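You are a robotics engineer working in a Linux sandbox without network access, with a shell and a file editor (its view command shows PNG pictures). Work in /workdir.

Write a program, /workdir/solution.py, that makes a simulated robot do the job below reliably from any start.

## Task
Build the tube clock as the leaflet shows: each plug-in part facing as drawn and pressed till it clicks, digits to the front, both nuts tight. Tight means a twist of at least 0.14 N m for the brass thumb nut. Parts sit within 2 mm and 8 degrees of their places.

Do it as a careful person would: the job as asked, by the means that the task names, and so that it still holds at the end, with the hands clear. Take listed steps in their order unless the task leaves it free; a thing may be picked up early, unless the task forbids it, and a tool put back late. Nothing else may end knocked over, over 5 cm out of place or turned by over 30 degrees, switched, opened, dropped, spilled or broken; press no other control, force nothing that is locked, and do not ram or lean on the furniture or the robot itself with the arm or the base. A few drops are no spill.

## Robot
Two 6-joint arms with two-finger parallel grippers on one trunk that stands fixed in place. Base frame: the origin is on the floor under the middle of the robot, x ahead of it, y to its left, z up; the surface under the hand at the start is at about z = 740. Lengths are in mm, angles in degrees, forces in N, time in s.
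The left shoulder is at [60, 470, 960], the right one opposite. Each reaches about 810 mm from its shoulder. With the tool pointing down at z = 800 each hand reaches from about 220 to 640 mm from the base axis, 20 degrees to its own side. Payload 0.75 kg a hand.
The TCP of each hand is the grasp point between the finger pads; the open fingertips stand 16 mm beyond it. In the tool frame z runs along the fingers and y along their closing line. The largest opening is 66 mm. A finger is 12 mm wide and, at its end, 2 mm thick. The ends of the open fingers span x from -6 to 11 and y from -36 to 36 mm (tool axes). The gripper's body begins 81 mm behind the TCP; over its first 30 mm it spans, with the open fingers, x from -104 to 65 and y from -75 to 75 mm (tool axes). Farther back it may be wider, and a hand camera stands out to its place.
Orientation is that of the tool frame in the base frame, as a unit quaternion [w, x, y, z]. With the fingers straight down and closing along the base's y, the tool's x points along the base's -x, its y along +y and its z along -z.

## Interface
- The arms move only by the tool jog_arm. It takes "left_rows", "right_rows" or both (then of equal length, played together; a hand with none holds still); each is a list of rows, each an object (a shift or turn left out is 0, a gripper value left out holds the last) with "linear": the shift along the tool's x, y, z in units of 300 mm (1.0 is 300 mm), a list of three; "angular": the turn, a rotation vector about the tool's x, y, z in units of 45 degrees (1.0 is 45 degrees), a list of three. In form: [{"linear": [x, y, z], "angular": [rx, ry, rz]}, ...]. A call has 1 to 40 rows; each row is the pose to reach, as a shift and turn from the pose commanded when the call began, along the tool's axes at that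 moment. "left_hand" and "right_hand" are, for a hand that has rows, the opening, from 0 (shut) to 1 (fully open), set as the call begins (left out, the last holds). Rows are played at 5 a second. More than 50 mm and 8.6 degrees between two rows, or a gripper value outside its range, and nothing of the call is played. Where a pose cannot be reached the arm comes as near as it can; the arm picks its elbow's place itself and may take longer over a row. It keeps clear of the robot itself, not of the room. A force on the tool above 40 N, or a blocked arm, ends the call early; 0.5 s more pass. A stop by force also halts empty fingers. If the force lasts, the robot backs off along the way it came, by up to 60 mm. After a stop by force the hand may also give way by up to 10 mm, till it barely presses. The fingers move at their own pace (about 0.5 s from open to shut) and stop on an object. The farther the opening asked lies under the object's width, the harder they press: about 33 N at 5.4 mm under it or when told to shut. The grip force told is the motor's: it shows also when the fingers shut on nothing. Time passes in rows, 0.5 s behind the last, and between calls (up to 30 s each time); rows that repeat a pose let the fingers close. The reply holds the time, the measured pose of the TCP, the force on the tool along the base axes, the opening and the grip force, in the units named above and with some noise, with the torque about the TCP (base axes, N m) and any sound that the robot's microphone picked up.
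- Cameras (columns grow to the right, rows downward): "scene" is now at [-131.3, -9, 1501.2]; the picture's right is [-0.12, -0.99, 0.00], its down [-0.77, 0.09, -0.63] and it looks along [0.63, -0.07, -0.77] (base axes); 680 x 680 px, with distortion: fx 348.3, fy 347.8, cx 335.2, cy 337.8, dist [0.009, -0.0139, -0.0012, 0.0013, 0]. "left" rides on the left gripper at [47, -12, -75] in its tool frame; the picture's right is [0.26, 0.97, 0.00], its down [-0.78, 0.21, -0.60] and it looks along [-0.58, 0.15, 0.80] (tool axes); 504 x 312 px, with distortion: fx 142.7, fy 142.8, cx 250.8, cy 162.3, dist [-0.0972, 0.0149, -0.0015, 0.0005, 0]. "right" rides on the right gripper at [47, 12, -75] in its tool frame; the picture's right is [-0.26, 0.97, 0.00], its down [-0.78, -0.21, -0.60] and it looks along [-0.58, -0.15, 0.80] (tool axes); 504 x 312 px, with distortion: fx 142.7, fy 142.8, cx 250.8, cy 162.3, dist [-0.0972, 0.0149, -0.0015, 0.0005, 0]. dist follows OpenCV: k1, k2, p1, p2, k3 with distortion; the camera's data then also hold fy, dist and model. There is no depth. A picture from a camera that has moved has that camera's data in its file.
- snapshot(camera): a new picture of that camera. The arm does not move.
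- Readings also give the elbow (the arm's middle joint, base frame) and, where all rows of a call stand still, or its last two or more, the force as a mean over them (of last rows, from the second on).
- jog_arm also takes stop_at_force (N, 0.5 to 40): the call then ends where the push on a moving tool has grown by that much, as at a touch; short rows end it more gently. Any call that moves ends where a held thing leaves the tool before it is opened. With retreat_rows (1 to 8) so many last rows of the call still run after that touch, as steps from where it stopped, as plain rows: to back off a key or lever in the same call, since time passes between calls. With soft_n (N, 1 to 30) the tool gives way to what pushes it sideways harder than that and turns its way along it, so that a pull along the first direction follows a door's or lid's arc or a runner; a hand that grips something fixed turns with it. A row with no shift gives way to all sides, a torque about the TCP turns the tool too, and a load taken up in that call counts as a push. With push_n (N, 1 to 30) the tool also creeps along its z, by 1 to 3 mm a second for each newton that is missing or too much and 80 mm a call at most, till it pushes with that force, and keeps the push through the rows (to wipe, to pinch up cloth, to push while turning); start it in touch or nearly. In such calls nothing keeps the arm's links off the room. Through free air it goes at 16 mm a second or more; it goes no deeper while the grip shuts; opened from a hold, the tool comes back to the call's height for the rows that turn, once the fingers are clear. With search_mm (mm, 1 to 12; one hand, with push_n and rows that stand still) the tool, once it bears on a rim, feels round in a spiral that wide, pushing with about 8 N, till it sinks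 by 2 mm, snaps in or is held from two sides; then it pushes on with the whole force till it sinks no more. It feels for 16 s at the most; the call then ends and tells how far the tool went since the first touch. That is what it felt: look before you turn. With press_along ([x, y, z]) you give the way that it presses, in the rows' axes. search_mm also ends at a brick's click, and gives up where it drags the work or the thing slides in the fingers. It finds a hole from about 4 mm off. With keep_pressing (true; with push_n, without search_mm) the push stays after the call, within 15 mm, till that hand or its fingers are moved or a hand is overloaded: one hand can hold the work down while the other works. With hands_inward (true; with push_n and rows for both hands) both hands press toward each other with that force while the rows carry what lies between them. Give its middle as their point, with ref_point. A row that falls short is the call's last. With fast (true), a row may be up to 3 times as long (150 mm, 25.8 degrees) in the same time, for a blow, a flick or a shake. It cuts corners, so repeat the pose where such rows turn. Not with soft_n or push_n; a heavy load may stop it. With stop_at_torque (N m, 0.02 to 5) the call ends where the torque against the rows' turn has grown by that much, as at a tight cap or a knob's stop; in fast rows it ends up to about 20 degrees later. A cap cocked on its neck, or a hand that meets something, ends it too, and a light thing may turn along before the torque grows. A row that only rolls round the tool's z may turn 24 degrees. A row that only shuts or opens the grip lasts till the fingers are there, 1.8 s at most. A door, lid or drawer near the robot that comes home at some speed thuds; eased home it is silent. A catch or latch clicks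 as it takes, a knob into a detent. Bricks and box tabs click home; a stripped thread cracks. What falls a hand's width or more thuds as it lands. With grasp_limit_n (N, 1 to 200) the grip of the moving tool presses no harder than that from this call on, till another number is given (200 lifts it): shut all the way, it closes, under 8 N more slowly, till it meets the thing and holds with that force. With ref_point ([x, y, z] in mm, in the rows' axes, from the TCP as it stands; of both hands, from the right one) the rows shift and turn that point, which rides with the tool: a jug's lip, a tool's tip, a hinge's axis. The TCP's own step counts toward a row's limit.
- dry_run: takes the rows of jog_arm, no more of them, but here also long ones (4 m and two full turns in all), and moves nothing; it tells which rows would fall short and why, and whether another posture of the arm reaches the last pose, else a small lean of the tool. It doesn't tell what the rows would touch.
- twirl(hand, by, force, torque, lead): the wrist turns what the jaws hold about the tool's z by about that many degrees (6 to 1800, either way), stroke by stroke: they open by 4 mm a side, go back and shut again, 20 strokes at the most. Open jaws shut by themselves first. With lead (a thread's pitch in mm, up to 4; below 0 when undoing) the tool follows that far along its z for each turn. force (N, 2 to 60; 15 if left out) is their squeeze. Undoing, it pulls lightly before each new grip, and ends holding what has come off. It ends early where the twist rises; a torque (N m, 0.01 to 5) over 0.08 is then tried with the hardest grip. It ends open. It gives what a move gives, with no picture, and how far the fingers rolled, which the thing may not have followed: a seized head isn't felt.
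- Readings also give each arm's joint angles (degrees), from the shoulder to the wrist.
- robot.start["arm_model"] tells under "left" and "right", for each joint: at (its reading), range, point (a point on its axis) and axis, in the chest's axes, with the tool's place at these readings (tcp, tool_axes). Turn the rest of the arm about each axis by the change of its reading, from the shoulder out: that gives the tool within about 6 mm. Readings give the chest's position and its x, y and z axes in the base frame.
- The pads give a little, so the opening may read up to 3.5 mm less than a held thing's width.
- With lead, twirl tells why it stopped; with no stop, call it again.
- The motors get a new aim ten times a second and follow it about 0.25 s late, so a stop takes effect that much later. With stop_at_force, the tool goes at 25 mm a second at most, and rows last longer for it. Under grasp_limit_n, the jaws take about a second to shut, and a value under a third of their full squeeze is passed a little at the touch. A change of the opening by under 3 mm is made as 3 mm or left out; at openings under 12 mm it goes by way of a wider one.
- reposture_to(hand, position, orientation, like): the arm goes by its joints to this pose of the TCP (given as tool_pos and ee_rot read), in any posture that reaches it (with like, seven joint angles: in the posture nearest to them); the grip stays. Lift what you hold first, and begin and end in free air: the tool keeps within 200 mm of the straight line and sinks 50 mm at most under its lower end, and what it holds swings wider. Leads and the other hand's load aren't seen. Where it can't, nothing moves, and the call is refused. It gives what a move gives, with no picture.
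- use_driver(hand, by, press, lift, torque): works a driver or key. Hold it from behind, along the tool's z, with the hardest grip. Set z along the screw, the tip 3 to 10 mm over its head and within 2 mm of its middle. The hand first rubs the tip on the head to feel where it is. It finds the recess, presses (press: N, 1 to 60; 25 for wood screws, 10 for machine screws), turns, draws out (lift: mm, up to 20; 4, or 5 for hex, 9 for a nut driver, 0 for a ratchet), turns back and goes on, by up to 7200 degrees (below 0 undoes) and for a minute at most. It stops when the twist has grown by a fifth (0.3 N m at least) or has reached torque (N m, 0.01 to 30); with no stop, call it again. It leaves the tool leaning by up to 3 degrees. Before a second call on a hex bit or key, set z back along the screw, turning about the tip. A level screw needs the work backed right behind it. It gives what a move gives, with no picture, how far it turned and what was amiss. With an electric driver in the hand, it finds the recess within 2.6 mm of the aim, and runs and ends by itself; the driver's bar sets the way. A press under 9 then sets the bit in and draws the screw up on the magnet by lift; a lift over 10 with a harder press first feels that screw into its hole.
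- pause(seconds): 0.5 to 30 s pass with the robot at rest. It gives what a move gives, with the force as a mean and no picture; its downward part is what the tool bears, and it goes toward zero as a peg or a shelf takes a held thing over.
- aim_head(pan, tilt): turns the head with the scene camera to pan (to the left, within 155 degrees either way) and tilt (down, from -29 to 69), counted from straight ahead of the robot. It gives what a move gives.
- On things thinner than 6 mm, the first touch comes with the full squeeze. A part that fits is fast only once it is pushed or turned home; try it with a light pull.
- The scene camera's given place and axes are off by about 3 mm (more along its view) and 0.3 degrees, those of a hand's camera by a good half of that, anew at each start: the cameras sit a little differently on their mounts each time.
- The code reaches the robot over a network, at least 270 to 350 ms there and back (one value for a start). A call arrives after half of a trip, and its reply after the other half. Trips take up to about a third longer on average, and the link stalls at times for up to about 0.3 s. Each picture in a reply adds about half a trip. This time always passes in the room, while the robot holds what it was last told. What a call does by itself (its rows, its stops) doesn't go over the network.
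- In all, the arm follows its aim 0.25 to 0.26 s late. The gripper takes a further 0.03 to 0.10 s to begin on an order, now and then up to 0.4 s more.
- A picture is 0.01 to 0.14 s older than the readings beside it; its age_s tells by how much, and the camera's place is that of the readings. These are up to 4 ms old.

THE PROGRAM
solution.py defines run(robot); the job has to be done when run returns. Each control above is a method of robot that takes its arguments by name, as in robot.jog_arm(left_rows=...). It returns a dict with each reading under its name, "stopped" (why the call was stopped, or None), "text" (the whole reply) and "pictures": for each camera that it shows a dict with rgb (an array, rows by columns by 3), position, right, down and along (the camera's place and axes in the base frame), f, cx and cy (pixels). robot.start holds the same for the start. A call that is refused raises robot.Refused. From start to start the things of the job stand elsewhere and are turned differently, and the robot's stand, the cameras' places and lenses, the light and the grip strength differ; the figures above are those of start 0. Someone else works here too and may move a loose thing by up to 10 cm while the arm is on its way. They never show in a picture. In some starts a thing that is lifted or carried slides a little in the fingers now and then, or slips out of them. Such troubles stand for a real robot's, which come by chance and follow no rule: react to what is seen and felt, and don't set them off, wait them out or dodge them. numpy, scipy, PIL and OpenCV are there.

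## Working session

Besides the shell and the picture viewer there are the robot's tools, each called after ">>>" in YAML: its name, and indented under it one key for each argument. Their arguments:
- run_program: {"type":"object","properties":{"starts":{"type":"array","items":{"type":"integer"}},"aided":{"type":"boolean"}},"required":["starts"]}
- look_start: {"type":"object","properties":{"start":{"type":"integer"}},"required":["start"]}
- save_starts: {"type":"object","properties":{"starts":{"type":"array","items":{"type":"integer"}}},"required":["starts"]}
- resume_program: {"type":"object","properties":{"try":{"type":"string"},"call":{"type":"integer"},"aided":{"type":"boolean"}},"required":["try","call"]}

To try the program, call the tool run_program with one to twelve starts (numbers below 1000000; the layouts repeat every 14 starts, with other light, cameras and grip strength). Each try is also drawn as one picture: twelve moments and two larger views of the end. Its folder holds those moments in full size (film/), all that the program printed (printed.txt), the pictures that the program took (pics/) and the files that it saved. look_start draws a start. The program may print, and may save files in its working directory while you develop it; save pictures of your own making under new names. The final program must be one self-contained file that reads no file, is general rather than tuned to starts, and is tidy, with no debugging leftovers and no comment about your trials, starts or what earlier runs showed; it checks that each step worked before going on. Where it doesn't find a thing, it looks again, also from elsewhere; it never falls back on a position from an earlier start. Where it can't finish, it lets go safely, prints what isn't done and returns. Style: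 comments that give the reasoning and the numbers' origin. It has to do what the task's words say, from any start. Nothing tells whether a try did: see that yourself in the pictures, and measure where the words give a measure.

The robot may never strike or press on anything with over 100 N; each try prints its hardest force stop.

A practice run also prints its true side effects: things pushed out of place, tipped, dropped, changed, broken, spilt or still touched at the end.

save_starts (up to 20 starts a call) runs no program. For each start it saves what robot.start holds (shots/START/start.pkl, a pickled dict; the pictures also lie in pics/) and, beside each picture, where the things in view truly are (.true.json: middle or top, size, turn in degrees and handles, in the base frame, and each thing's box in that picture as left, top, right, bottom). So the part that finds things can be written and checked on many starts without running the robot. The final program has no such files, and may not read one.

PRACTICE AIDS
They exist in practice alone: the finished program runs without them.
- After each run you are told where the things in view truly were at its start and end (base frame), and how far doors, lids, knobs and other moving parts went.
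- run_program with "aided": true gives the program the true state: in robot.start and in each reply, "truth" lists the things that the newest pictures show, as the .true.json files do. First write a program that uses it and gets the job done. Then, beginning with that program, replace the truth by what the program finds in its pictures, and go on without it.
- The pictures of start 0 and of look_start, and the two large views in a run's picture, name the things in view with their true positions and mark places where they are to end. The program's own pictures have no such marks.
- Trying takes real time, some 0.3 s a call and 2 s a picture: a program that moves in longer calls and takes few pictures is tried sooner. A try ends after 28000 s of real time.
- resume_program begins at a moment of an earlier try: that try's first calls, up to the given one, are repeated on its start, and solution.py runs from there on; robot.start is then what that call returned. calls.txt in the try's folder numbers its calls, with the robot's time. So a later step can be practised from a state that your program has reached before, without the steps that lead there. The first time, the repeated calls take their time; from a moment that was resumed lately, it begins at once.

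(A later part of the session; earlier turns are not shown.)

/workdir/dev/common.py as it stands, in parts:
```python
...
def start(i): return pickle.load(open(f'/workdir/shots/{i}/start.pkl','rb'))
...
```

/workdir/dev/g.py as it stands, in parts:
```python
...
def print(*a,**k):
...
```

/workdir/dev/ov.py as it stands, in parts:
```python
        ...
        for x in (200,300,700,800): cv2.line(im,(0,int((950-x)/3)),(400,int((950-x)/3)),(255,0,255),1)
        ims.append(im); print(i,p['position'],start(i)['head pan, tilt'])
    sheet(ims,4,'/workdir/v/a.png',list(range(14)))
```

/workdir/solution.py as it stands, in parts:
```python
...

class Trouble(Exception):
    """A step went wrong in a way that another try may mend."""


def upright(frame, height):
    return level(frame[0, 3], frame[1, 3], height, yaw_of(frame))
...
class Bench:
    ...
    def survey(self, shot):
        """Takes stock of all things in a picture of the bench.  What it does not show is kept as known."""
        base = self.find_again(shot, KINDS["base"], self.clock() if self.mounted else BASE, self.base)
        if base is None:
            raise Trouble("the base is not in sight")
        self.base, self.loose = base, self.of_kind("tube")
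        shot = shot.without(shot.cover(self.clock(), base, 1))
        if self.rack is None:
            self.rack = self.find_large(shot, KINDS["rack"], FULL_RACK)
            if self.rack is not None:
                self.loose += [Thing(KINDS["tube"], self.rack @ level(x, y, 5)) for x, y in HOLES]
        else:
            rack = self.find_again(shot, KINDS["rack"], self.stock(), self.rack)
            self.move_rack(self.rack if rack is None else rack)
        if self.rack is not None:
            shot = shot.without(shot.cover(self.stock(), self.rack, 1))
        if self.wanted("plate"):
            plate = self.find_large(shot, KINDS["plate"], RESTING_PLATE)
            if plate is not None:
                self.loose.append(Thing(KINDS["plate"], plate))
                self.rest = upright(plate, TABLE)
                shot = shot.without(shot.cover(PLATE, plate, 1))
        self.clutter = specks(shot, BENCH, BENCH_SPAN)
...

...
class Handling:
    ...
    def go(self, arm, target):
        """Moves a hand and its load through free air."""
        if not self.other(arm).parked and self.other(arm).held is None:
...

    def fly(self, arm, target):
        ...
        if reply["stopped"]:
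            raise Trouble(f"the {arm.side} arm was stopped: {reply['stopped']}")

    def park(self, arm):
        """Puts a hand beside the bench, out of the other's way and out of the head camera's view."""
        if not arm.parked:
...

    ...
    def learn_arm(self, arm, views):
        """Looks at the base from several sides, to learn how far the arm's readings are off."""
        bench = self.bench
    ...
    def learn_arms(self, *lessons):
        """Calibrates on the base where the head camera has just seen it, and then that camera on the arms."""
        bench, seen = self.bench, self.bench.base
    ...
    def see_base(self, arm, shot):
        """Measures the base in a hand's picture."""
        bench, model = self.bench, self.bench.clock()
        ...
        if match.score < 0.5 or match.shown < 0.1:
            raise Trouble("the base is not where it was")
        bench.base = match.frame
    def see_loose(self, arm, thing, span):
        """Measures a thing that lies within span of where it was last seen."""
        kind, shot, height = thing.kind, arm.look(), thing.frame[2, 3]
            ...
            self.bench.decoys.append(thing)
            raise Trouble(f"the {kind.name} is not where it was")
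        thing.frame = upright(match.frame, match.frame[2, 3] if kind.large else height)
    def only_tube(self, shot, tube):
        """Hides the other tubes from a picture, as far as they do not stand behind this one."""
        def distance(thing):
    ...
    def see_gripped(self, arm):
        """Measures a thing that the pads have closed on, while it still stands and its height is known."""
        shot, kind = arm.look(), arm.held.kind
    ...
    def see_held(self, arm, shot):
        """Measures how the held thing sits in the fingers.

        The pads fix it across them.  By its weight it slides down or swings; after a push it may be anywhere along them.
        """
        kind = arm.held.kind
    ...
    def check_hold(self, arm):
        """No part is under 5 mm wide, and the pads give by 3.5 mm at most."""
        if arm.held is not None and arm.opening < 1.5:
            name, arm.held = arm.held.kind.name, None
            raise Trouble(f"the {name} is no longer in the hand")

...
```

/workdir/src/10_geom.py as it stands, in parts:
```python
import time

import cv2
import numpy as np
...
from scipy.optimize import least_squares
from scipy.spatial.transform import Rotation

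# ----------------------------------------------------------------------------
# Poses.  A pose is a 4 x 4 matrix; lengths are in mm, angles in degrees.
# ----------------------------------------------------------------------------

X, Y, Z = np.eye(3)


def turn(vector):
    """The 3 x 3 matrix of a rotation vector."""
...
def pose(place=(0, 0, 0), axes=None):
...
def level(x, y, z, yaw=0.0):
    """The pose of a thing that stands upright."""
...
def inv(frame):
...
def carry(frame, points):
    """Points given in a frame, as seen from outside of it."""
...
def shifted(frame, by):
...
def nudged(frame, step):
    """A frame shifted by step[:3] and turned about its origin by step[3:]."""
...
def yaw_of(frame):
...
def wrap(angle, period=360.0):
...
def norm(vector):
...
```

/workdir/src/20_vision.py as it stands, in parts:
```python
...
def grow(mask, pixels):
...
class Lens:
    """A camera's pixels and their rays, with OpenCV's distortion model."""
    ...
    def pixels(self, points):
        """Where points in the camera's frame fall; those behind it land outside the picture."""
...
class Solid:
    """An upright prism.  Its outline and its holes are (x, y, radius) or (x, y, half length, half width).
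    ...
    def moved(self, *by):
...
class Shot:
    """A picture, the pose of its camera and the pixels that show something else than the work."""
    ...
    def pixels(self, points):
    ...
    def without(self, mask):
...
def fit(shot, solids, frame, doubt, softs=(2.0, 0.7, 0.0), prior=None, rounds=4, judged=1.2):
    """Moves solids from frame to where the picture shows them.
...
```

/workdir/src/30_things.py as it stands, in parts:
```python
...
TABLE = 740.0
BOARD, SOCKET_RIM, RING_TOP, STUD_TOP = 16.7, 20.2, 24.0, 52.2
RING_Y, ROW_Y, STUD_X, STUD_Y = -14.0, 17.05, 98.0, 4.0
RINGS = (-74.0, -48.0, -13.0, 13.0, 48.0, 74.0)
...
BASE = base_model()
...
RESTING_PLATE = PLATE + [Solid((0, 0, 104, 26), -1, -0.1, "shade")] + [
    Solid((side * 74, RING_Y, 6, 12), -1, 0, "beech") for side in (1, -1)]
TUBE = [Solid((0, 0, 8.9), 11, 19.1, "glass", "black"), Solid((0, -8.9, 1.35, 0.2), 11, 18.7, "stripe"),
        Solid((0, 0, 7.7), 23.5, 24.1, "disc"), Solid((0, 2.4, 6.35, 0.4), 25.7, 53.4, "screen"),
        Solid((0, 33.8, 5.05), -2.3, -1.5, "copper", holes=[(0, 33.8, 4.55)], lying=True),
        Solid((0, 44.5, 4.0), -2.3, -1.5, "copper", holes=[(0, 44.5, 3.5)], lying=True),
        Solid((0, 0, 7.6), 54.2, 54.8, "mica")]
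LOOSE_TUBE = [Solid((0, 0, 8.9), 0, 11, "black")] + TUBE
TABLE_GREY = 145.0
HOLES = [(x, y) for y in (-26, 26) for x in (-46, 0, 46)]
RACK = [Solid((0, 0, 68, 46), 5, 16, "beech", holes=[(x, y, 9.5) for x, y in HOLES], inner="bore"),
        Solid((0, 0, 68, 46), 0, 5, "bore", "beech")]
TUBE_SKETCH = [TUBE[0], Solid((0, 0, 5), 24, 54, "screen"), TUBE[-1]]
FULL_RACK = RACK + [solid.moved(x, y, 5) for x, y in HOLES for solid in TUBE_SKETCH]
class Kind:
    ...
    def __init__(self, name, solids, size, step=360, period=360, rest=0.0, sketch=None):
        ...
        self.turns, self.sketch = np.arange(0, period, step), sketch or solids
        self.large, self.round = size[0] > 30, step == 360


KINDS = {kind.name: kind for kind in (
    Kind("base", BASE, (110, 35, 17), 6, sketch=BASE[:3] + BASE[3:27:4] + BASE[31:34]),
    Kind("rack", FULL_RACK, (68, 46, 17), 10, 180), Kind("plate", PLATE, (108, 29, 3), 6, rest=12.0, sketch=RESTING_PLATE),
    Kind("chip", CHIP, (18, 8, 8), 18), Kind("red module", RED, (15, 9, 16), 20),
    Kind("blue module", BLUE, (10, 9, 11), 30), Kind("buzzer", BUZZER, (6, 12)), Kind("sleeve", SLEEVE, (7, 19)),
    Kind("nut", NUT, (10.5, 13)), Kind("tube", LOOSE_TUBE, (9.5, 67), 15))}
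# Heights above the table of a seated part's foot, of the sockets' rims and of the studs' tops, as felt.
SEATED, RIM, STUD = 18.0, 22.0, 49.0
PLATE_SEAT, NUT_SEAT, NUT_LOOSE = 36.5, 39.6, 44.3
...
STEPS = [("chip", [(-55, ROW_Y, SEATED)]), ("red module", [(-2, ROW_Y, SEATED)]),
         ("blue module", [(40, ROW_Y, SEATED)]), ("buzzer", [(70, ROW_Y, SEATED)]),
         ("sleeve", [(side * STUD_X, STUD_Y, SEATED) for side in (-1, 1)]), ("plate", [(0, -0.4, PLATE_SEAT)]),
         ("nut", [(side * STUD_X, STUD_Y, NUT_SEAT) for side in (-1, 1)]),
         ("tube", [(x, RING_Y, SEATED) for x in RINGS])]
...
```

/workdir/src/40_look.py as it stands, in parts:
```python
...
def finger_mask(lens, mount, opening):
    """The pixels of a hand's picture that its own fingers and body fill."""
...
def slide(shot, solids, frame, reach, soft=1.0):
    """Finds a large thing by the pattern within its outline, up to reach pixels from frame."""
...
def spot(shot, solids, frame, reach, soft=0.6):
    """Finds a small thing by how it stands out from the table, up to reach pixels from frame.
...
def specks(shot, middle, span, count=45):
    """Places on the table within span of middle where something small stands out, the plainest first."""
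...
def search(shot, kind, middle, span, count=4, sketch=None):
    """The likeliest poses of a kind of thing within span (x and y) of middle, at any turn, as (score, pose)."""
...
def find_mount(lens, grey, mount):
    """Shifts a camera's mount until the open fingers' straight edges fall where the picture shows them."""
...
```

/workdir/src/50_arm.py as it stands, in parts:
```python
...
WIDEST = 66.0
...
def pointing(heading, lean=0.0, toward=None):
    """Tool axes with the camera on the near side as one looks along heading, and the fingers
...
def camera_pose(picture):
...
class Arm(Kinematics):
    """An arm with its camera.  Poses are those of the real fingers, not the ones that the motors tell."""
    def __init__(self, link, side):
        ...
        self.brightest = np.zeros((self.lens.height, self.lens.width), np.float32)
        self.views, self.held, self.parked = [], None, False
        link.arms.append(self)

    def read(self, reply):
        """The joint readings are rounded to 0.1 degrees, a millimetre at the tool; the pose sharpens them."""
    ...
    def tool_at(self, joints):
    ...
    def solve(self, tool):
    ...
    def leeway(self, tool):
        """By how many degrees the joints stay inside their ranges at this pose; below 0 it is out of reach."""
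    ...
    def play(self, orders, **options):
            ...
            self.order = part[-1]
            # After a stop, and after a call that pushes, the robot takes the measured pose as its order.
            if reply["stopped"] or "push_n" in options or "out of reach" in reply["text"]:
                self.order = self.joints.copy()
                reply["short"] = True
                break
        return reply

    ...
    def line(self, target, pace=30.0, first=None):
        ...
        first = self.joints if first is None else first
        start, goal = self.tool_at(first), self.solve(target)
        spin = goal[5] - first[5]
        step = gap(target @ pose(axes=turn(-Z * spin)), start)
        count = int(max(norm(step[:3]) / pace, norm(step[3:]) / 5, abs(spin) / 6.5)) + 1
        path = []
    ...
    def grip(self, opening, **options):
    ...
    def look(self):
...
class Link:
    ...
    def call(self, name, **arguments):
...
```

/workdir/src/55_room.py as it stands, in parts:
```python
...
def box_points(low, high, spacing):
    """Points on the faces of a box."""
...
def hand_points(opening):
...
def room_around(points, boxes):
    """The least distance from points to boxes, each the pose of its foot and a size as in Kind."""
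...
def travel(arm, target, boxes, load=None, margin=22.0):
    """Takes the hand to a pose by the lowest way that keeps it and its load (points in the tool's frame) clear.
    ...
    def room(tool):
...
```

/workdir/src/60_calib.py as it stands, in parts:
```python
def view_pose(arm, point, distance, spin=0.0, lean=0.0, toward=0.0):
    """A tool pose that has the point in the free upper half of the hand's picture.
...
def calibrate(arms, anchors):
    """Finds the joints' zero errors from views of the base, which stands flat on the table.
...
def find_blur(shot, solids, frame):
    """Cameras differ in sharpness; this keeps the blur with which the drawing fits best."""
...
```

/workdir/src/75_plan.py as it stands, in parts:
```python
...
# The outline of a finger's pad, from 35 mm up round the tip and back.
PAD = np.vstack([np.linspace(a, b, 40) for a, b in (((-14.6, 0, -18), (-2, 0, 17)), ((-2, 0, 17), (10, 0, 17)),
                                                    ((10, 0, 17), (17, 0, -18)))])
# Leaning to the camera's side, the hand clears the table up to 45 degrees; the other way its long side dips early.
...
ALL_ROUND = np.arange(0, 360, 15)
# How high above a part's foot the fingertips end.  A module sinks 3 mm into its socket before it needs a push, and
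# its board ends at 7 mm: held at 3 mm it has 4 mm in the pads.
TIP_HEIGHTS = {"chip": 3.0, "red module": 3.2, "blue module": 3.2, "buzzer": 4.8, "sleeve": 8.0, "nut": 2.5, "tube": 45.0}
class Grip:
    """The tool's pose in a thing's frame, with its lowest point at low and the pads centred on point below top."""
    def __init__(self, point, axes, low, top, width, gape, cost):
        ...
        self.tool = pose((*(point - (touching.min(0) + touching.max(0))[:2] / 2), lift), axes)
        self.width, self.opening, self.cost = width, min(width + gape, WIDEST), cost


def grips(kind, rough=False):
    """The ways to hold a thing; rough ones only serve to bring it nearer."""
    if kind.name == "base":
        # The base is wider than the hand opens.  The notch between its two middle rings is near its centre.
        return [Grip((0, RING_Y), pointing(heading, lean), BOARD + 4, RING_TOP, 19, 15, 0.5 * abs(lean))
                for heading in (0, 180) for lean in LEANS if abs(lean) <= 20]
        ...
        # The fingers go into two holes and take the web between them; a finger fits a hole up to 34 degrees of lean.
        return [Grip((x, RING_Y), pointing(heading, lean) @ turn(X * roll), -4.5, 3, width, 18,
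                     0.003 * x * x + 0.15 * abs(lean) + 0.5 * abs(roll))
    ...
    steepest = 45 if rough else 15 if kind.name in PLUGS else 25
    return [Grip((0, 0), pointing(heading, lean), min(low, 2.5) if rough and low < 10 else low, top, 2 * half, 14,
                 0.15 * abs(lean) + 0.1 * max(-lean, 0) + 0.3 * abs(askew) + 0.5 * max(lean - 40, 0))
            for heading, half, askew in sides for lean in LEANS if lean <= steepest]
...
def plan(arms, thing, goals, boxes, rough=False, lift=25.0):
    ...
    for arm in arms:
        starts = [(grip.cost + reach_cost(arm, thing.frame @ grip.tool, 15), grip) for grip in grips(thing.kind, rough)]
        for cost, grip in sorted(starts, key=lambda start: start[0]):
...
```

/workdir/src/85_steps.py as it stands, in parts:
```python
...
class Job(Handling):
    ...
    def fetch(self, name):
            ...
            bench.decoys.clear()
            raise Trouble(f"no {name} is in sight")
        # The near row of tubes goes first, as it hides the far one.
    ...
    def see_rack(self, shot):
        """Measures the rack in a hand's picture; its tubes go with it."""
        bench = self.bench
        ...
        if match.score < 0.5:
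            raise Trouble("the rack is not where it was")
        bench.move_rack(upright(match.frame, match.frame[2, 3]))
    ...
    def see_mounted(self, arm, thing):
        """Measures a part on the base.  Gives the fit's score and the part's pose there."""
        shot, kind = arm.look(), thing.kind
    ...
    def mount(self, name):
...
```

```bash
cd /workdir && cp -r src src_old_039 && python - <<'EOF'
import re
def sub(fn, old, new, count=1):
    s=open(fn).read(); assert old in s, (fn, old); open(fn,'w').write(s.replace(old,new,count))

# Trouble first
sub('src/70_bench.py','''class Trouble(Exception):
    """A step went wrong in a way that another try may mend."""


''','')
sub('src/10_geom.py','''from scipy.spatial.transform import Rotation

''','''from scipy.spatial.transform import Rotation


class Trouble(Exception):
    """A step went wrong in a way that another try may mend."""


''')
sub('src/10_geom.py','import time\n\n','')

sub('src/30_things.py','''        self.large, self.round = size[0] > 30, step == 360
''','''        self.large, self.round = size[0] > 30, step == 360
        # The points of its foot that must meet their places, and the model of what shows of it in a hand or rack.
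        self.feet = np.array([(side * STUD_X, STUD_Y, 0) for side in (1, -1)] if self.large else [(0, 0, 0)])
        self.visible = TUBE if name == "tube" else solids
''')
sub('src/30_things.py','18.0, 22.0, 49.0','18.0, 21.0, 49.0')

sub('src/50_arm.py','''            # After a stop, and after a call that pushes, the robot takes the measured pose as its order.
            if reply["stopped"] or "push_n" in options or "out of reach" in reply["text"]:
                self.order = self.joints.copy()
                reply["short"] = True
                break
''','''            # After a stop the robot takes the measured pose as its order.
            if reply["stopped"] or "out of reach" in reply["text"]:
                self.order = self.joints.copy()
                self.emptied = self.emptied or "left the tool" in str(reply["stopped"])
                reply["short"] = True
                break
''')
sub('src/50_arm.py','''        self.views, self.held, self.parked = [], None, False
''','''        self.views, self.parked = [], False
        # What the hand holds and by which grip, its pose in the tool's frame now and when it was taken,
        # whether it has met anything since, and whether the robot has told of its loss.
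        self.held = self.grasp = self.hold = self.taken = None
        self.pushed = self.emptied = False
''')
sub('src/50_arm.py','''        start, goal = self.tool_at(first), self.solve(target)
''','''        start, goal = self.tool_at(first), self.solve(target)
        if goal is None:
            raise Trouble(f"a pose is beyond the {self.side} arm's reach")
''')

sub('src/75_plan.py','''((-14.6, 0, -18), (-2, 0, 17)), ((-2, 0, 17), (10, 0, 17)),
                                                    ((10, 0, 17), (17, 0, -18)))])''','''((-14.6, 0, -18), (-2, 0, 16)), ((-2, 0, 16), (10, 0, 16)),
                                                    ((10, 0, 16), (17, 0, -18)))])
TIP = np.array([4.0, 0.0, 16.0])''')
sub('src/75_plan.py','''        self.width, self.opening, self.cost = width, min(width + gape, WIDEST), cost
''','''        self.pivot = np.array([*point, (max(low, 0) + top) / 2])
        self.low, self.width, self.opening, self.cost = low, width, min(width + gape, WIDEST), cost
''')
sub('src/75_plan.py','BOARD + 4, RING_TOP','BOARD + 3, RING_TOP')
sub('src/75_plan.py','turn(X * roll), -4.5, 3','turn(X * roll), -4, 3')
sub('src/75_plan.py','''def grips(kind, rough=False):
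    """The ways to hold a thing; rough ones only serve to bring it nearer."""
''','''def grips(thing, rough=False):
    """The ways to hold a thing; rough ones only serve to bring it nearer."""
    kind = thing.kind
''')
sub('src/75_plan.py','''    return [Grip((0, 0), pointing(heading, lean), min(low, 2.5) if rough and low < 10 else low, top, 2 * half, 14,
''','''    # On the base the rings leave no room for a wide opening.
    gape = 8 if thing.perched else 14
    return [Grip((0, 0), pointing(heading, lean), min(low, 2.5) if rough and low < 10 else low, top, 2 * half, gape,
''')
sub('src/75_plan.py','grips(thing.kind, rough)','grips(thing, rough)')
sub('src/75_plan.py','''# How high above a part's foot the fingertips end.  A module sinks 3 mm into its socket before it needs a push, and
# its board ends at 7 mm: held at 3 mm it has 4 mm in the pads.''','''# How high above a part's foot the fingertips end.  A module sinks 2 mm into its socket before it needs a push, and
# its board ends at 7 mm: held at 3 mm it has 4 mm in the pads.''')
EOF
cat > src/70_bench.py <<'EOF'


# ----------------------------------------------------------------------------
# What is known of the bench.
# ----------------------------------------------------------------------------

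# The part of the table that the arms reach, as its middle and its half sizes.
BENCH, BENCH_SPAN = np.array([515.0, -50.0, TABLE]), np.array([275.0, 470.0])
# Small parts lie on the wooden table, which ends some 400 mm to the left; the dark gap there would pass for one.
SMALL_BENCH, SMALL_SPAN = np.array([515.0, -135.0, TABLE]), np.array([275.0, 435.0])
# How far a thing that stands on the table may be from its height and from upright (mm and degrees).
ON_TABLE = (0.5, 0.1, 0.1)


def upright(frame, height):
    return level(frame[0, 3], frame[1, 3], height, yaw_of(frame))


def apart(frame, other):
    return norm(frame[:2, 3] - other[:2, 3])


class Thing:
    """A part; frame is the pose of its foot, on the base once it is mounted and else in the room."""

    snug = tight = False

    def __init__(self, kind, frame):
        self.kind, self.frame = kind, frame

    @property
    def perched(self):
        """Whether it lies loose on the base, whose board is higher than anything else that parts rest on."""
        return self.frame[2, 3] > TABLE + BOARD - 1

    def cloud(self):
        size = self.kind.size
        return box_points((-size[0], -size[-2], 0), (size[0], size[-2], size[-1]), 15)


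class Bench:
    def __init__(self, link):
        self.link, self.lens = link, Lens(link.robot.start["pictures"]["scene"])
        self.lens.blur, self.amiss = 0.6, np.zeros(3)
        self.base = self.rack = self.rest = None
        self.loose, self.mounted, self.decoys, self.clutter = [], [], [], np.zeros((0, 3))

    def wanted(self, name):
        """The places on the base that still lack this kind of part."""
        return [level(*place) for place in dict(STEPS)[name]
                if not any(thing.kind.name == name and apart(thing.frame, pose(place)) < 5 for thing in self.mounted)]

    def of_kind(self, name):
        return [thing for thing in self.loose if thing.kind.name == name]

    def clock(self):
        """The model of the base with what is on it."""
        return BASE + [solid.moved(*thing.frame[:3, 3]) for thing in self.mounted for solid in thing.kind.solids]

    def stock(self):
        """The model of the rack with the tubes that are left in it."""
        return RACK + [solid.moved(*(inv(self.rack) @ tube.frame)[:3, 3])
                       for tube in self.of_kind("tube") for solid in TUBE_SKETCH]

    def boxes(self, but=None):
        """All that the hands must keep clear of."""
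        boxes = [(thing.frame, thing.kind.size) for thing in self.loose if thing is not but]
        if self.base is not None and (but is None or but.kind.name != "base"):
            boxes += [(self.base, KINDS["base"].size)] + [(self.base @ level(x, RING_Y, 0), (12, RING_TOP)) for x in RINGS]
            boxes += [(self.base @ level(side * STUD_X, STUD_Y, 0), (2.5, STUD)) for side in (1, -1)]
            boxes += [(self.base @ thing.frame, thing.kind.size) for thing in self.mounted if thing is not but]
        if self.rest is not None and (but is None or but.kind.name != "plate"):
            boxes.append((self.rest, (85, 30, 12)))
        return boxes + ([] if self.rack is None else [(self.rack, KINDS["rack"].size)])

    def picture(self):
        picture = self.link.call("snapshot", camera="scene")["pictures"]["scene"]
        return Shot(picture["rgb"], self.lens, shifted(camera_pose(picture), self.amiss))

    def mend(self, by):
        """Corrects all that the head camera has told by a shift that the hands have found."""
        self.amiss, self.clutter = self.amiss + by, self.clutter + by
        for thing in self.loose:
            thing.frame = shifted(thing.frame, by)
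        self.rack, self.rest = (None if frame is None else shifted(frame, by) for frame in (self.rack, self.rest))

    def find_large(self, shot, kind, solids, sketch=None):
        """The pose at which a large thing fits a picture best, if it fits well."""
        best = 0.3, None
        for score, frame in search(shot, kind, BENCH, BENCH_SPAN, 3, sketch):
            match = fit(shot, solids, frame, (20, 20, *ON_TABLE, 10), (2, 1, 0), judged=0)
            if score * match.score > best[0] and match.shown > 0.5:
                best = score * match.score, upright(match.frame, frame[2, 3])
        return best[1]

    def find_again(self, shot, kind, solids, frame):
        """Looks where a large thing stood before it looks everywhere."""
        if frame is not None:
            match = fit(shot, solids, upright(frame, TABLE), (10, 10, *ON_TABLE, 5), (2, 1, 0), judged=0)
            if match.score > 0.55:
                return upright(match.frame, TABLE)
        return self.find_large(shot, kind, solids, None if solids is kind.solids else solids)

    def move_base(self, base):
        """What lies loose on the base goes with it."""
        for thing in self.loose:
            if thing.perched:
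                thing.frame = base @ inv(self.base) @ thing.frame
        self.base = base

    def move_rack(self, rack):
        """The rack looks the same half a turn round; its tubes go with it the shorter way."""
        if rack[:2, 0] @ self.rack[:2, 0] < 0:
            rack = rack @ level(0, 0, 0, 180)
        for tube in self.of_kind("tube"):
            tube.frame = rack @ inv(self.rack) @ tube.frame
        self.rack = rack

    def find_base(self, shot):
        base = self.find_again(shot, KINDS["base"], self.clock() if self.mounted else BASE, self.base)
        if base is not None:
            self.move_base(base)
        return base is not None

    def find_rack(self, shot):
        if self.rack is None:
            rack = self.rack = self.find_large(shot, KINDS["rack"], FULL_RACK)
            if rack is not None:
                self.loose += [Thing(KINDS["tube"], rack @ level(x, y, 5)) for x, y in HOLES]
        else:
            rack = self.find_again(shot, KINDS["rack"], self.stock(), self.rack)
            if rack is not None:
                self.move_rack(rack)
        return rack is not None

    def find_plate(self, shot):
        plate = self.find_large(shot, KINDS["plate"], RESTING_PLATE)
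        if plate is not None:
            self.loose.append(Thing(KINDS["plate"], plate))
            self.rest = upright(plate, TABLE)

    def find_small(self, shot, middle, span):
        """Hands the specks out to the kinds of part still missing, the best fits first."""
        kinds = [KINDS[name] for name, _ in STEPS[:-1] if name != "plate" and self.missing(name)]
        offers = [(score, kind, frame) for kind in kinds for score, frame in search(shot, kind, middle, span, 6)]
        for score, kind, frame in sorted(offers, key=first_of, reverse=True):
            taken = self.loose + [thing for thing in self.decoys if thing.kind is kind]
            if score > 0.55 and self.missing(kind.name) and all(apart(frame, thing.frame) > 14 for thing in taken):
                self.loose.append(Thing(kind, frame))

    def missing(self, name):
        return len(self.of_kind(name)) < len(self.wanted(name))

    def bare(self, shot):
        """A picture without the large things that have been found."""
        shot = shot.without(shot.cover(self.clock(), self.base, 1))
        if self.rack is not None:
            shot = shot.without(shot.cover(self.stock(), self.rack, 1))
        for plate in self.of_kind("plate"):
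            shot = shot.without(shot.cover([Solid((0, 0, 108, 29), -12, 3, "gold")], plate.frame, 1))
        return shot

    def survey(self, shot):
        """Takes stock anew in a picture of the whole bench, whose base has been found."""
        self.loose = [thing for thing in self.loose if thing.kind.name == "tube" or thing.perched]
        self.find_rack(shot.without(shot.cover(self.clock(), self.base, 1)))
        if self.missing("plate"):
            self.find_plate(self.bare(shot))
        shot = self.bare(shot)
        self.clutter = specks(shot, BENCH, BENCH_SPAN)
        self.find_small(shot, SMALL_BENCH, SMALL_SPAN)
EOF
cat > src/80_job.py <<'EOF'


# ----------------------------------------------------------------------------
# Looking about: with the head, and closely with the hands.
# ----------------------------------------------------------------------------

# Views for calibration as (distance, spin, lean, toward); between them they work every joint.
VIEWS = [(230, 0, 0, 0), (190, 60, 0, 0), (180, 100, 25, 100), (170, 0, 30, 0), (180, -100, 25, -100),
         (170, -40, 25, 70), (170, 40, 25, -70)]
# Six patches that cover the bench; from 300 mm a hand's camera shows one whole, and sharper than the head's does.
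PATCHES, PATCH_SPAN = [np.array([x, y, TABLE]) for x in (380, 650) for y in (-425, -135, 155)], np.array([145, 155])


class Looking:
    def __init__(self, robot):
        self.link = Link(robot)
        self.arms = [Arm(self.link, side) for side in ("left", "right")]
        self.bench = Bench(self.link)
        self.anchors, self.head = [], tuple(robot.start["head pan, tilt"])

    def other(self, arm):
        return self.arms[arm is self.arms[0]]

    def nearest(self, frame):
        return min(self.arms, key=lambda arm: apart(frame, pose(arm.shoulder)))

    def ready(self):
        return [arm for arm in self.arms if len(arm.views) >= 4]

    def go(self, arm, target):
        """Moves a hand and its load through free air."""
        if self.other(arm).held is None:
            self.park(self.other(arm))
        self.fly(arm, target)

    def fly(self, arm, target):
        thing = arm.held
        load = None if thing is None else carry(arm.hold, thing.cloud())
        reply = travel(arm, target, self.bench.boxes(thing), load)
        self.check_hold(arm)
        if reply["stopped"]:
            raise Trouble(f"the {arm.side} arm was stopped: {reply['stopped']}")

    def check_hold(self, arm):
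        """No part is under 5 mm wide, and the pads give by 3.5 mm at most."""
        if arm.held is not None and (arm.opening < 1.2 or arm.emptied):
            name, arm.held = arm.held.kind.name, None
            raise Trouble(f"the {name} is no longer in the hand")

    def park(self, arm):
        """Puts a hand beside the bench, out of the other's way and out of the head camera's view."""
        if not arm.parked:
            self.fly(arm, pose((300, np.sign(arm.shoulder[1]) * 430, 960), pointing(0)))
            arm.parked = True

    def head_pictures(self):
        """Pictures of the bench with the hands out of the way; for a second and third the head turns aside."""
        for arm in self.arms:
            self.park(arm)
        yield self.bench.picture()
        for aside in (-15, 15):
            self.link.call("aim_head", pan=self.head[0] + aside, tilt=self.head[1] - 5)
            shot = self.bench.picture()
            self.link.call("aim_head", pan=self.head[0], tilt=self.head[1])
            yield shot

    def hand_pictures(self):
        """Pictures of the bench patch by patch, each with its patch; they also show what is hidden from the head."""
        for patch in PATCHES:
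            arm = self.nearest(pose(patch))
            tool = view_pose(arm, patch, 300)
            if tool is not None:
                arm.grip(WIDEST)
                self.go(arm, tool)
                yield arm.look(), patch

    def survey(self):
        bench = self.bench
        for shot in self.head_pictures():
            if bench.find_base(shot):
                return bench.survey(shot)
        if not any(bench.find_base(shot) for shot, _ in self.hand_pictures()):
            raise Trouble("the base is not in sight")
        bench.survey(next(self.head_pictures()))

    def hunt(self, name):
        """Looks for a kind of part that the last survey lacks, first with the head and then with the hands."""
        bench = self.bench

        def shows(shot, middle, span):
            if name == "tube":
                bench.find_rack(shot)
            elif name == "plate":
                bench.find_plate(bench.bare(shot))
            else:
                bench.find_small(bench.bare(shot), middle, span)
            return bool(bench.of_kind(name))

        if not (any(shows(shot, SMALL_BENCH, SMALL_SPAN) for shot in self.head_pictures())
                or any(shows(shot, patch, PATCH_SPAN) for shot, patch in self.hand_pictures())):
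            # One of the things that were put by as look-alikes may have been the right one.
            bench.decoys.clear()
            raise Trouble(f"no {name} is in sight")

    def learn_arm(self, arm, views):
        """Looks at the base from several sides, to learn how far the arm's readings are off."""
        bench = self.bench
        arm.grip(WIDEST)
        for distance, spin, lean, toward in views:
            for farther in range(0, 121, 20):
                tool = view_pose(arm, carry(bench.base, 15 * Z), distance + farther, spin, lean, toward)
                # Before calibration the hand may be 20 mm from where it is read.
                if tool is not None and room_around(carry(tool, hand_points(WIDEST)), bench.boxes()) > 35:
                    break
            else:
                continue
            self.go(arm, tool)
            shot = arm.look()
            match = fit(shot, BASE, slide(shot, BASE, bench.base, 30, 1.5)[1], (10, 10, 10, 5, 5, 5), (3, 1.5, 0.7, 0), rounds=5)
            if match.score < 0.75:
                continue
            if not arm.views:
                find_blur(shot, BASE, match.frame)
            arm.views.append((arm.joints.copy(), inv(shot.camera) @ match.frame, match.sure, len(self.anchors) - 1))
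            arm.mount = find_mount(arm.lens, arm.brightest, arm.told_mount)
            places = calibrate(self.arms, self.anchors)
            bench.base = level(*places[-1, :2], TABLE, places[-1, 2])

    def learn_arms(self, *lessons):
        """Calibrates on the base where the head camera has just seen it, and then that camera on the arms."""
        bench, seen = self.bench, self.bench.base
        self.anchors.append((*seen[:2, 3], yaw_of(seen)))
        for arm, views in lessons:
            self.learn_arm(arm, views)
        bench.mend(bench.base[:3, 3] - seen[:3, 3])
        if any(arm not in self.ready() for arm, _ in lessons):
            raise Trouble("too few good views of the base")

    def see_base(self, arm, shot):
        """Measures the base in a hand's picture."""
        bench, model, other = self.bench, self.bench.clock(), self.other(arm)
        if arm.held is not None:
            shot = shot.without(shot.cover(arm.held.kind.solids, arm.tool @ arm.hold))
        if other.held is not None:
            shot = shot.without(grow(finger_mask(shot.lens, inv(other.tool) @ shot.camera, other.opening), 2))
        glass = [GLASS.moved(*thing.frame[:3, 3]) for thing in bench.mounted if thing.kind.name == "tube"]
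        if glass:
            shot = shot.without(shot.cover(glass, bench.base, 1))
        known = upright(bench.base, TABLE)
        match = fit(shot, model, bench.base, (4, 4, 1.5, 0.5, 0.5, 3), (3, 1.2, 0), known)
        if match.score < 0.62:
            found = max((slide(shot, model, known @ level(0, 0, 0, yaw), 40, 1.5) for yaw in (0, 7, -7)), key=first_of)[1]
            match = max(match, fit(shot, model, found, (10, 10, 1.5, 0.5, 0.5, 8), (3, 1.5, 0.7, 0)), key=score_of)
        # Glare on the plate spoils the score, so a fit that stays where the base was needs less.
        if match.score < (0.35 if apart(match.frame, known) < 3 else 0.5) or match.shown < 0.08:
            raise Trouble("the base is not where it was")
        bench.move_base(match.frame)

    def see_rack(self, shot):
        """Measures the rack in a hand's picture; its tubes go with it."""
        bench = self.bench
        model = bench.stock()
        match = fit(shot, model, slide(shot, model, bench.rack, 10, 1.5)[1], (6, 6, 2, 0.4, 0.4, 3), (2, 1, 0))
        if match.score < 0.5:
            raise Trouble("the rack is not where it was")
        bench.move_rack(upright(match.frame, match.frame[2, 3]))

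    def see_loose(self, arm, thing, span):
        """Measures a thing that lies within span of where it was last seen."""
        kind, shot, frame = thing.kind, arm.look(), thing.frame
        if kind.name == "base" or thing.perched:
            self.see_base(arm, shot)
        if kind.name == "base":
            thing.frame = upright(self.bench.base, TABLE)
            return
        spin = 0.01 if kind.round or kind.name == "tube" else 8
        starts, doubt = [(0, thing.frame)], (4, 4, *ON_TABLE, spin)
        if thing.perched:
            doubt = (3, 3, 1.5, 4, 4, spin)
        elif kind.name == "tube":
            shot = self.only_tube(shot, thing)
        elif kind.large:
            starts, doubt = starts + [(0, slide(shot, kind.sketch, frame, span, 1.5)[1])], (4, 4, 2, 0.3, 0.3, 8)
        else:
            # Near-square parts fit fairly well a quarter turn round, so the best of each quarter is tried in full.
            reach, quarters = span * shot.lens.focus[0] / norm(frame[:3, 3] - shot.camera[:3, 3]), {}
            for yaw in kind.turns if span > 10 or kind.round else range(0, 360, 90):
                score, found = spot(shot, kind.solids, frame @ level(0, 0, 0, yaw), reach)
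                quarters.setdefault(round(yaw / 90) % 4, []).append((0.4 * score + 0.02 * (yaw == 0), found))
            starts = [max(quarter, key=first_of) for quarter in quarters.values()]
        matches = [(bonus, fit(shot, kind.visible, start, doubt, (2, 1, 0))) for bonus, start in starts]
        match = max(matches, key=lambda entry: entry[0] + entry[1].score)[1]
        if match.score < (0.55 if thing.perched else 0.65) or match.shown < 0.3:
            self.put_by(thing)
            raise Trouble(f"the {kind.name} is not where it was")
        thing.frame = match.frame if thing.perched else upright(match.frame, (match.frame if kind.large else frame)[2, 3])

    def put_by(self, thing):
        """Notes a place where something only looked like the part."""
        if thing.kind.name != "tube" and thing in self.bench.loose:
            self.bench.loose.remove(thing)
            self.bench.decoys.append(thing)

    def only_tube(self, shot, tube):
        """Hides the other tubes from a picture, as far as they do not stand behind this one."""
        own = shot.cover([Solid((0, 0, 7), 11, 55, "glass")], tube.frame, 0)
        for thing in self.bench.of_kind("tube"):
            if thing is not tube:
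                cover = shot.cover([GLASS], thing.frame, 1)
                nearer = apart(thing.frame, shot.camera) < apart(tube.frame, shot.camera)
                shot = shot.without(cover if nearer else cover & ~own)
        return shot

    def face_tube(self, tube):
        """Measures which way a tube faces, from its stripe and its digit, till three views agree."""
        arm, yaws = self.nearest(tube.frame), []
        arm.grip(WIDEST)
        # The first view is from the robot's side; the others are from the tube's front, which tells most.
        for aside in (0, 18, -18, 0, 30, -30):
            tool = self.tube_view(arm, tube, yaw_of(tube.frame) + 90 + aside if yaws else aside)
            if tool is None:
                continue
            self.go(arm, tool)
            shot = arm.look()
            self.see_rack(shot)
            shot = self.only_tube(shot, tube)
            rough = max((fit(shot, TUBE, tube.frame @ level(0, 0, 0, yaw), (1, 1, *ON_TABLE, 8), (0.5,), rounds=2, judged=0.5)
                         for yaw in (range(-45, 46, 15) if len(yaws) > 1 else range(0, 360, 15))), key=score_of)
            match = max((fit(shot, TUBE, rough.frame @ level(0, 0, 0, yaw), (1, 1, *ON_TABLE, 15), (1, 0, 0))
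                         for yaw in (0, -8, 8)), key=score_of)
            if match.score < 0.5:
                continue
            tube.frame = upright(match.frame, tube.frame[2, 3])
            yaws.append(yaw_of(match.frame))
            offsets = wrap(np.array(yaws) - yaws[-1])
            near = offsets[np.abs(offsets) < 4]
            if len(near) >= 3 or (len(near) == 2 and len(yaws) >= 4):
                tube.frame = tube.frame @ level(0, 0, 0, near.mean())
                return
        raise Trouble("no clear view of a tube")

    def tube_view(self, arm, tube, heading):
        """A pose that looks at a tube along that heading, or nearly, from as near as the other tubes allow."""
        for turned in (0, -15, 15, -30, 30, -50, 50):
            axes = pointing(heading + turned, 30)
            for distance in range(130, 200, 8):
                sight = np.array([-0.3, -np.sign(arm.mount[1, 3]) * 0.08, 0.95]) * distance
                tool = pose(carry(tube.frame, 25 * Z) - axes @ (sight + arm.mount[:3, 3]), axes)
                if arm.leeway(tool) > 2 and room_around(carry(tool, hand_points(WIDEST)), self.bench.boxes()) > 10:
                    return tool
        return None

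    def see_gripped(self, arm):
        """Measures a thing that the pads have closed on, while it still stands and its height is known."""
        shot, kind = arm.look(), arm.held.kind
        doubt = (1.5, 1.5, 0.2, 0.3, 0.3, 0.01 if kind.round else 2)
        match = fit(shot, kind.visible, arm.tool @ arm.hold, doubt, (2, 1, 0))
        if match.score > 0.6:
            arm.hold = inv(arm.tool) @ match.frame
        arm.taken, arm.pushed = arm.hold, False

    def see_held(self, arm, shot):
        """Measures how the held thing sits in the fingers.

        The pads fix it across them.  By its weight it slides down or swings; after a push it may be anywhere along them.
        """
        kind, pivot = arm.held.kind, pose(arm.grasp.pivot)
        solids = [solid.moved(*-arm.grasp.pivot) for solid in kind.visible]
        shot = Shot(shot.image, shot.lens, arm.mount, shot.hidden)
        doubt = (1.5, 1.5, 2, 2, 5, 1.5) if kind.large else (1.5 if arm.pushed else 0.4, 0.3, 2, 0.5, 3, 0.5)
        match = fit(shot, solids, arm.hold @ pivot, doubt, (2, 1, 0), arm.taken @ pivot)
        if match.score < 0.55:
            starts = [nudged(arm.taken @ pivot, (0, 0, sunk, 0, swing, 0)) for sunk in (0, 4) for swing in (-16, -8, 0, 8, 16)]
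            slid = max((fit(shot, solids, start, (1.5, 0.3, 2, 0.5, 5, 0.5), (2, 1, 0)) for start in starts), key=score_of)
            match = slid if slid.score > match.score + 0.12 else match
        hold = match.frame @ inv(pivot)
        middles = [shot.pixels(carry(frame, Z * kind.size[-1] / 2)) for frame in (hold, arm.taken)]
        if match.score > 0.55:
            # Against the busy board a small part is only good to a pixel, so less than that is no slide.
            arm.hold = hold if kind.large or norm(np.subtract(*middles)) > 1.0 else arm.taken
        return match.score

    def see_both(self, arm):
        self.check_hold(arm)
        shot = arm.look()
        self.see_held(arm, shot)
        self.see_base(arm, shot)

    def see_mounted(self, arm, thing):
        """Measures a part on the base.  Gives the fit's score and the part's pose there."""
        shot, kind = arm.look(), thing.kind
        self.see_base(arm, shot)
        shot = Shot(shot.image, shot.lens, inv(self.bench.base) @ shot.camera, shot.hidden)
        match = fit(shot, kind.solids, thing.frame, (2, 2, 2, 1, 1, 0.01 if kind.round else 4), (1.5, 0.7, 0))
        return match.score, match.frame
EOF
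python - <<'EOF'
s=open('/workdir/src/30_things.py').read()
s=s.replace('''TABLE_GREY = 145.0
''','''GLASS = Solid((0, 0, 9.5), 20, 66, "glass")
TABLE_GREY = 145.0
''')
open('/workdir/src/30_things.py','w').write(s)
import pickle
st=pickle.load(open('/workdir/shots/3/start.pkl','rb')); print([k for k in st]); print(st.get('head pan, tilt'))
EOF
```

```text
['stopped', 'text', 't', 'left_tool_pos', 'left_ee_rot', 'left_wrist_force', 'left_torque', 'left_opening', 'left_grip_force', 'left_joint angles', 'left_elbow', 'right_tool_pos', 'right_ee_rot', 'right_wrist_force', 'right_torque', 'right_opening', 'right_grip_force', 'right_joint angles', 'right_elbow', 'chest position', 'chest axes', 'head pan, tilt', 'pictures', 'arm_model']
[-12.5, 55.4]
```

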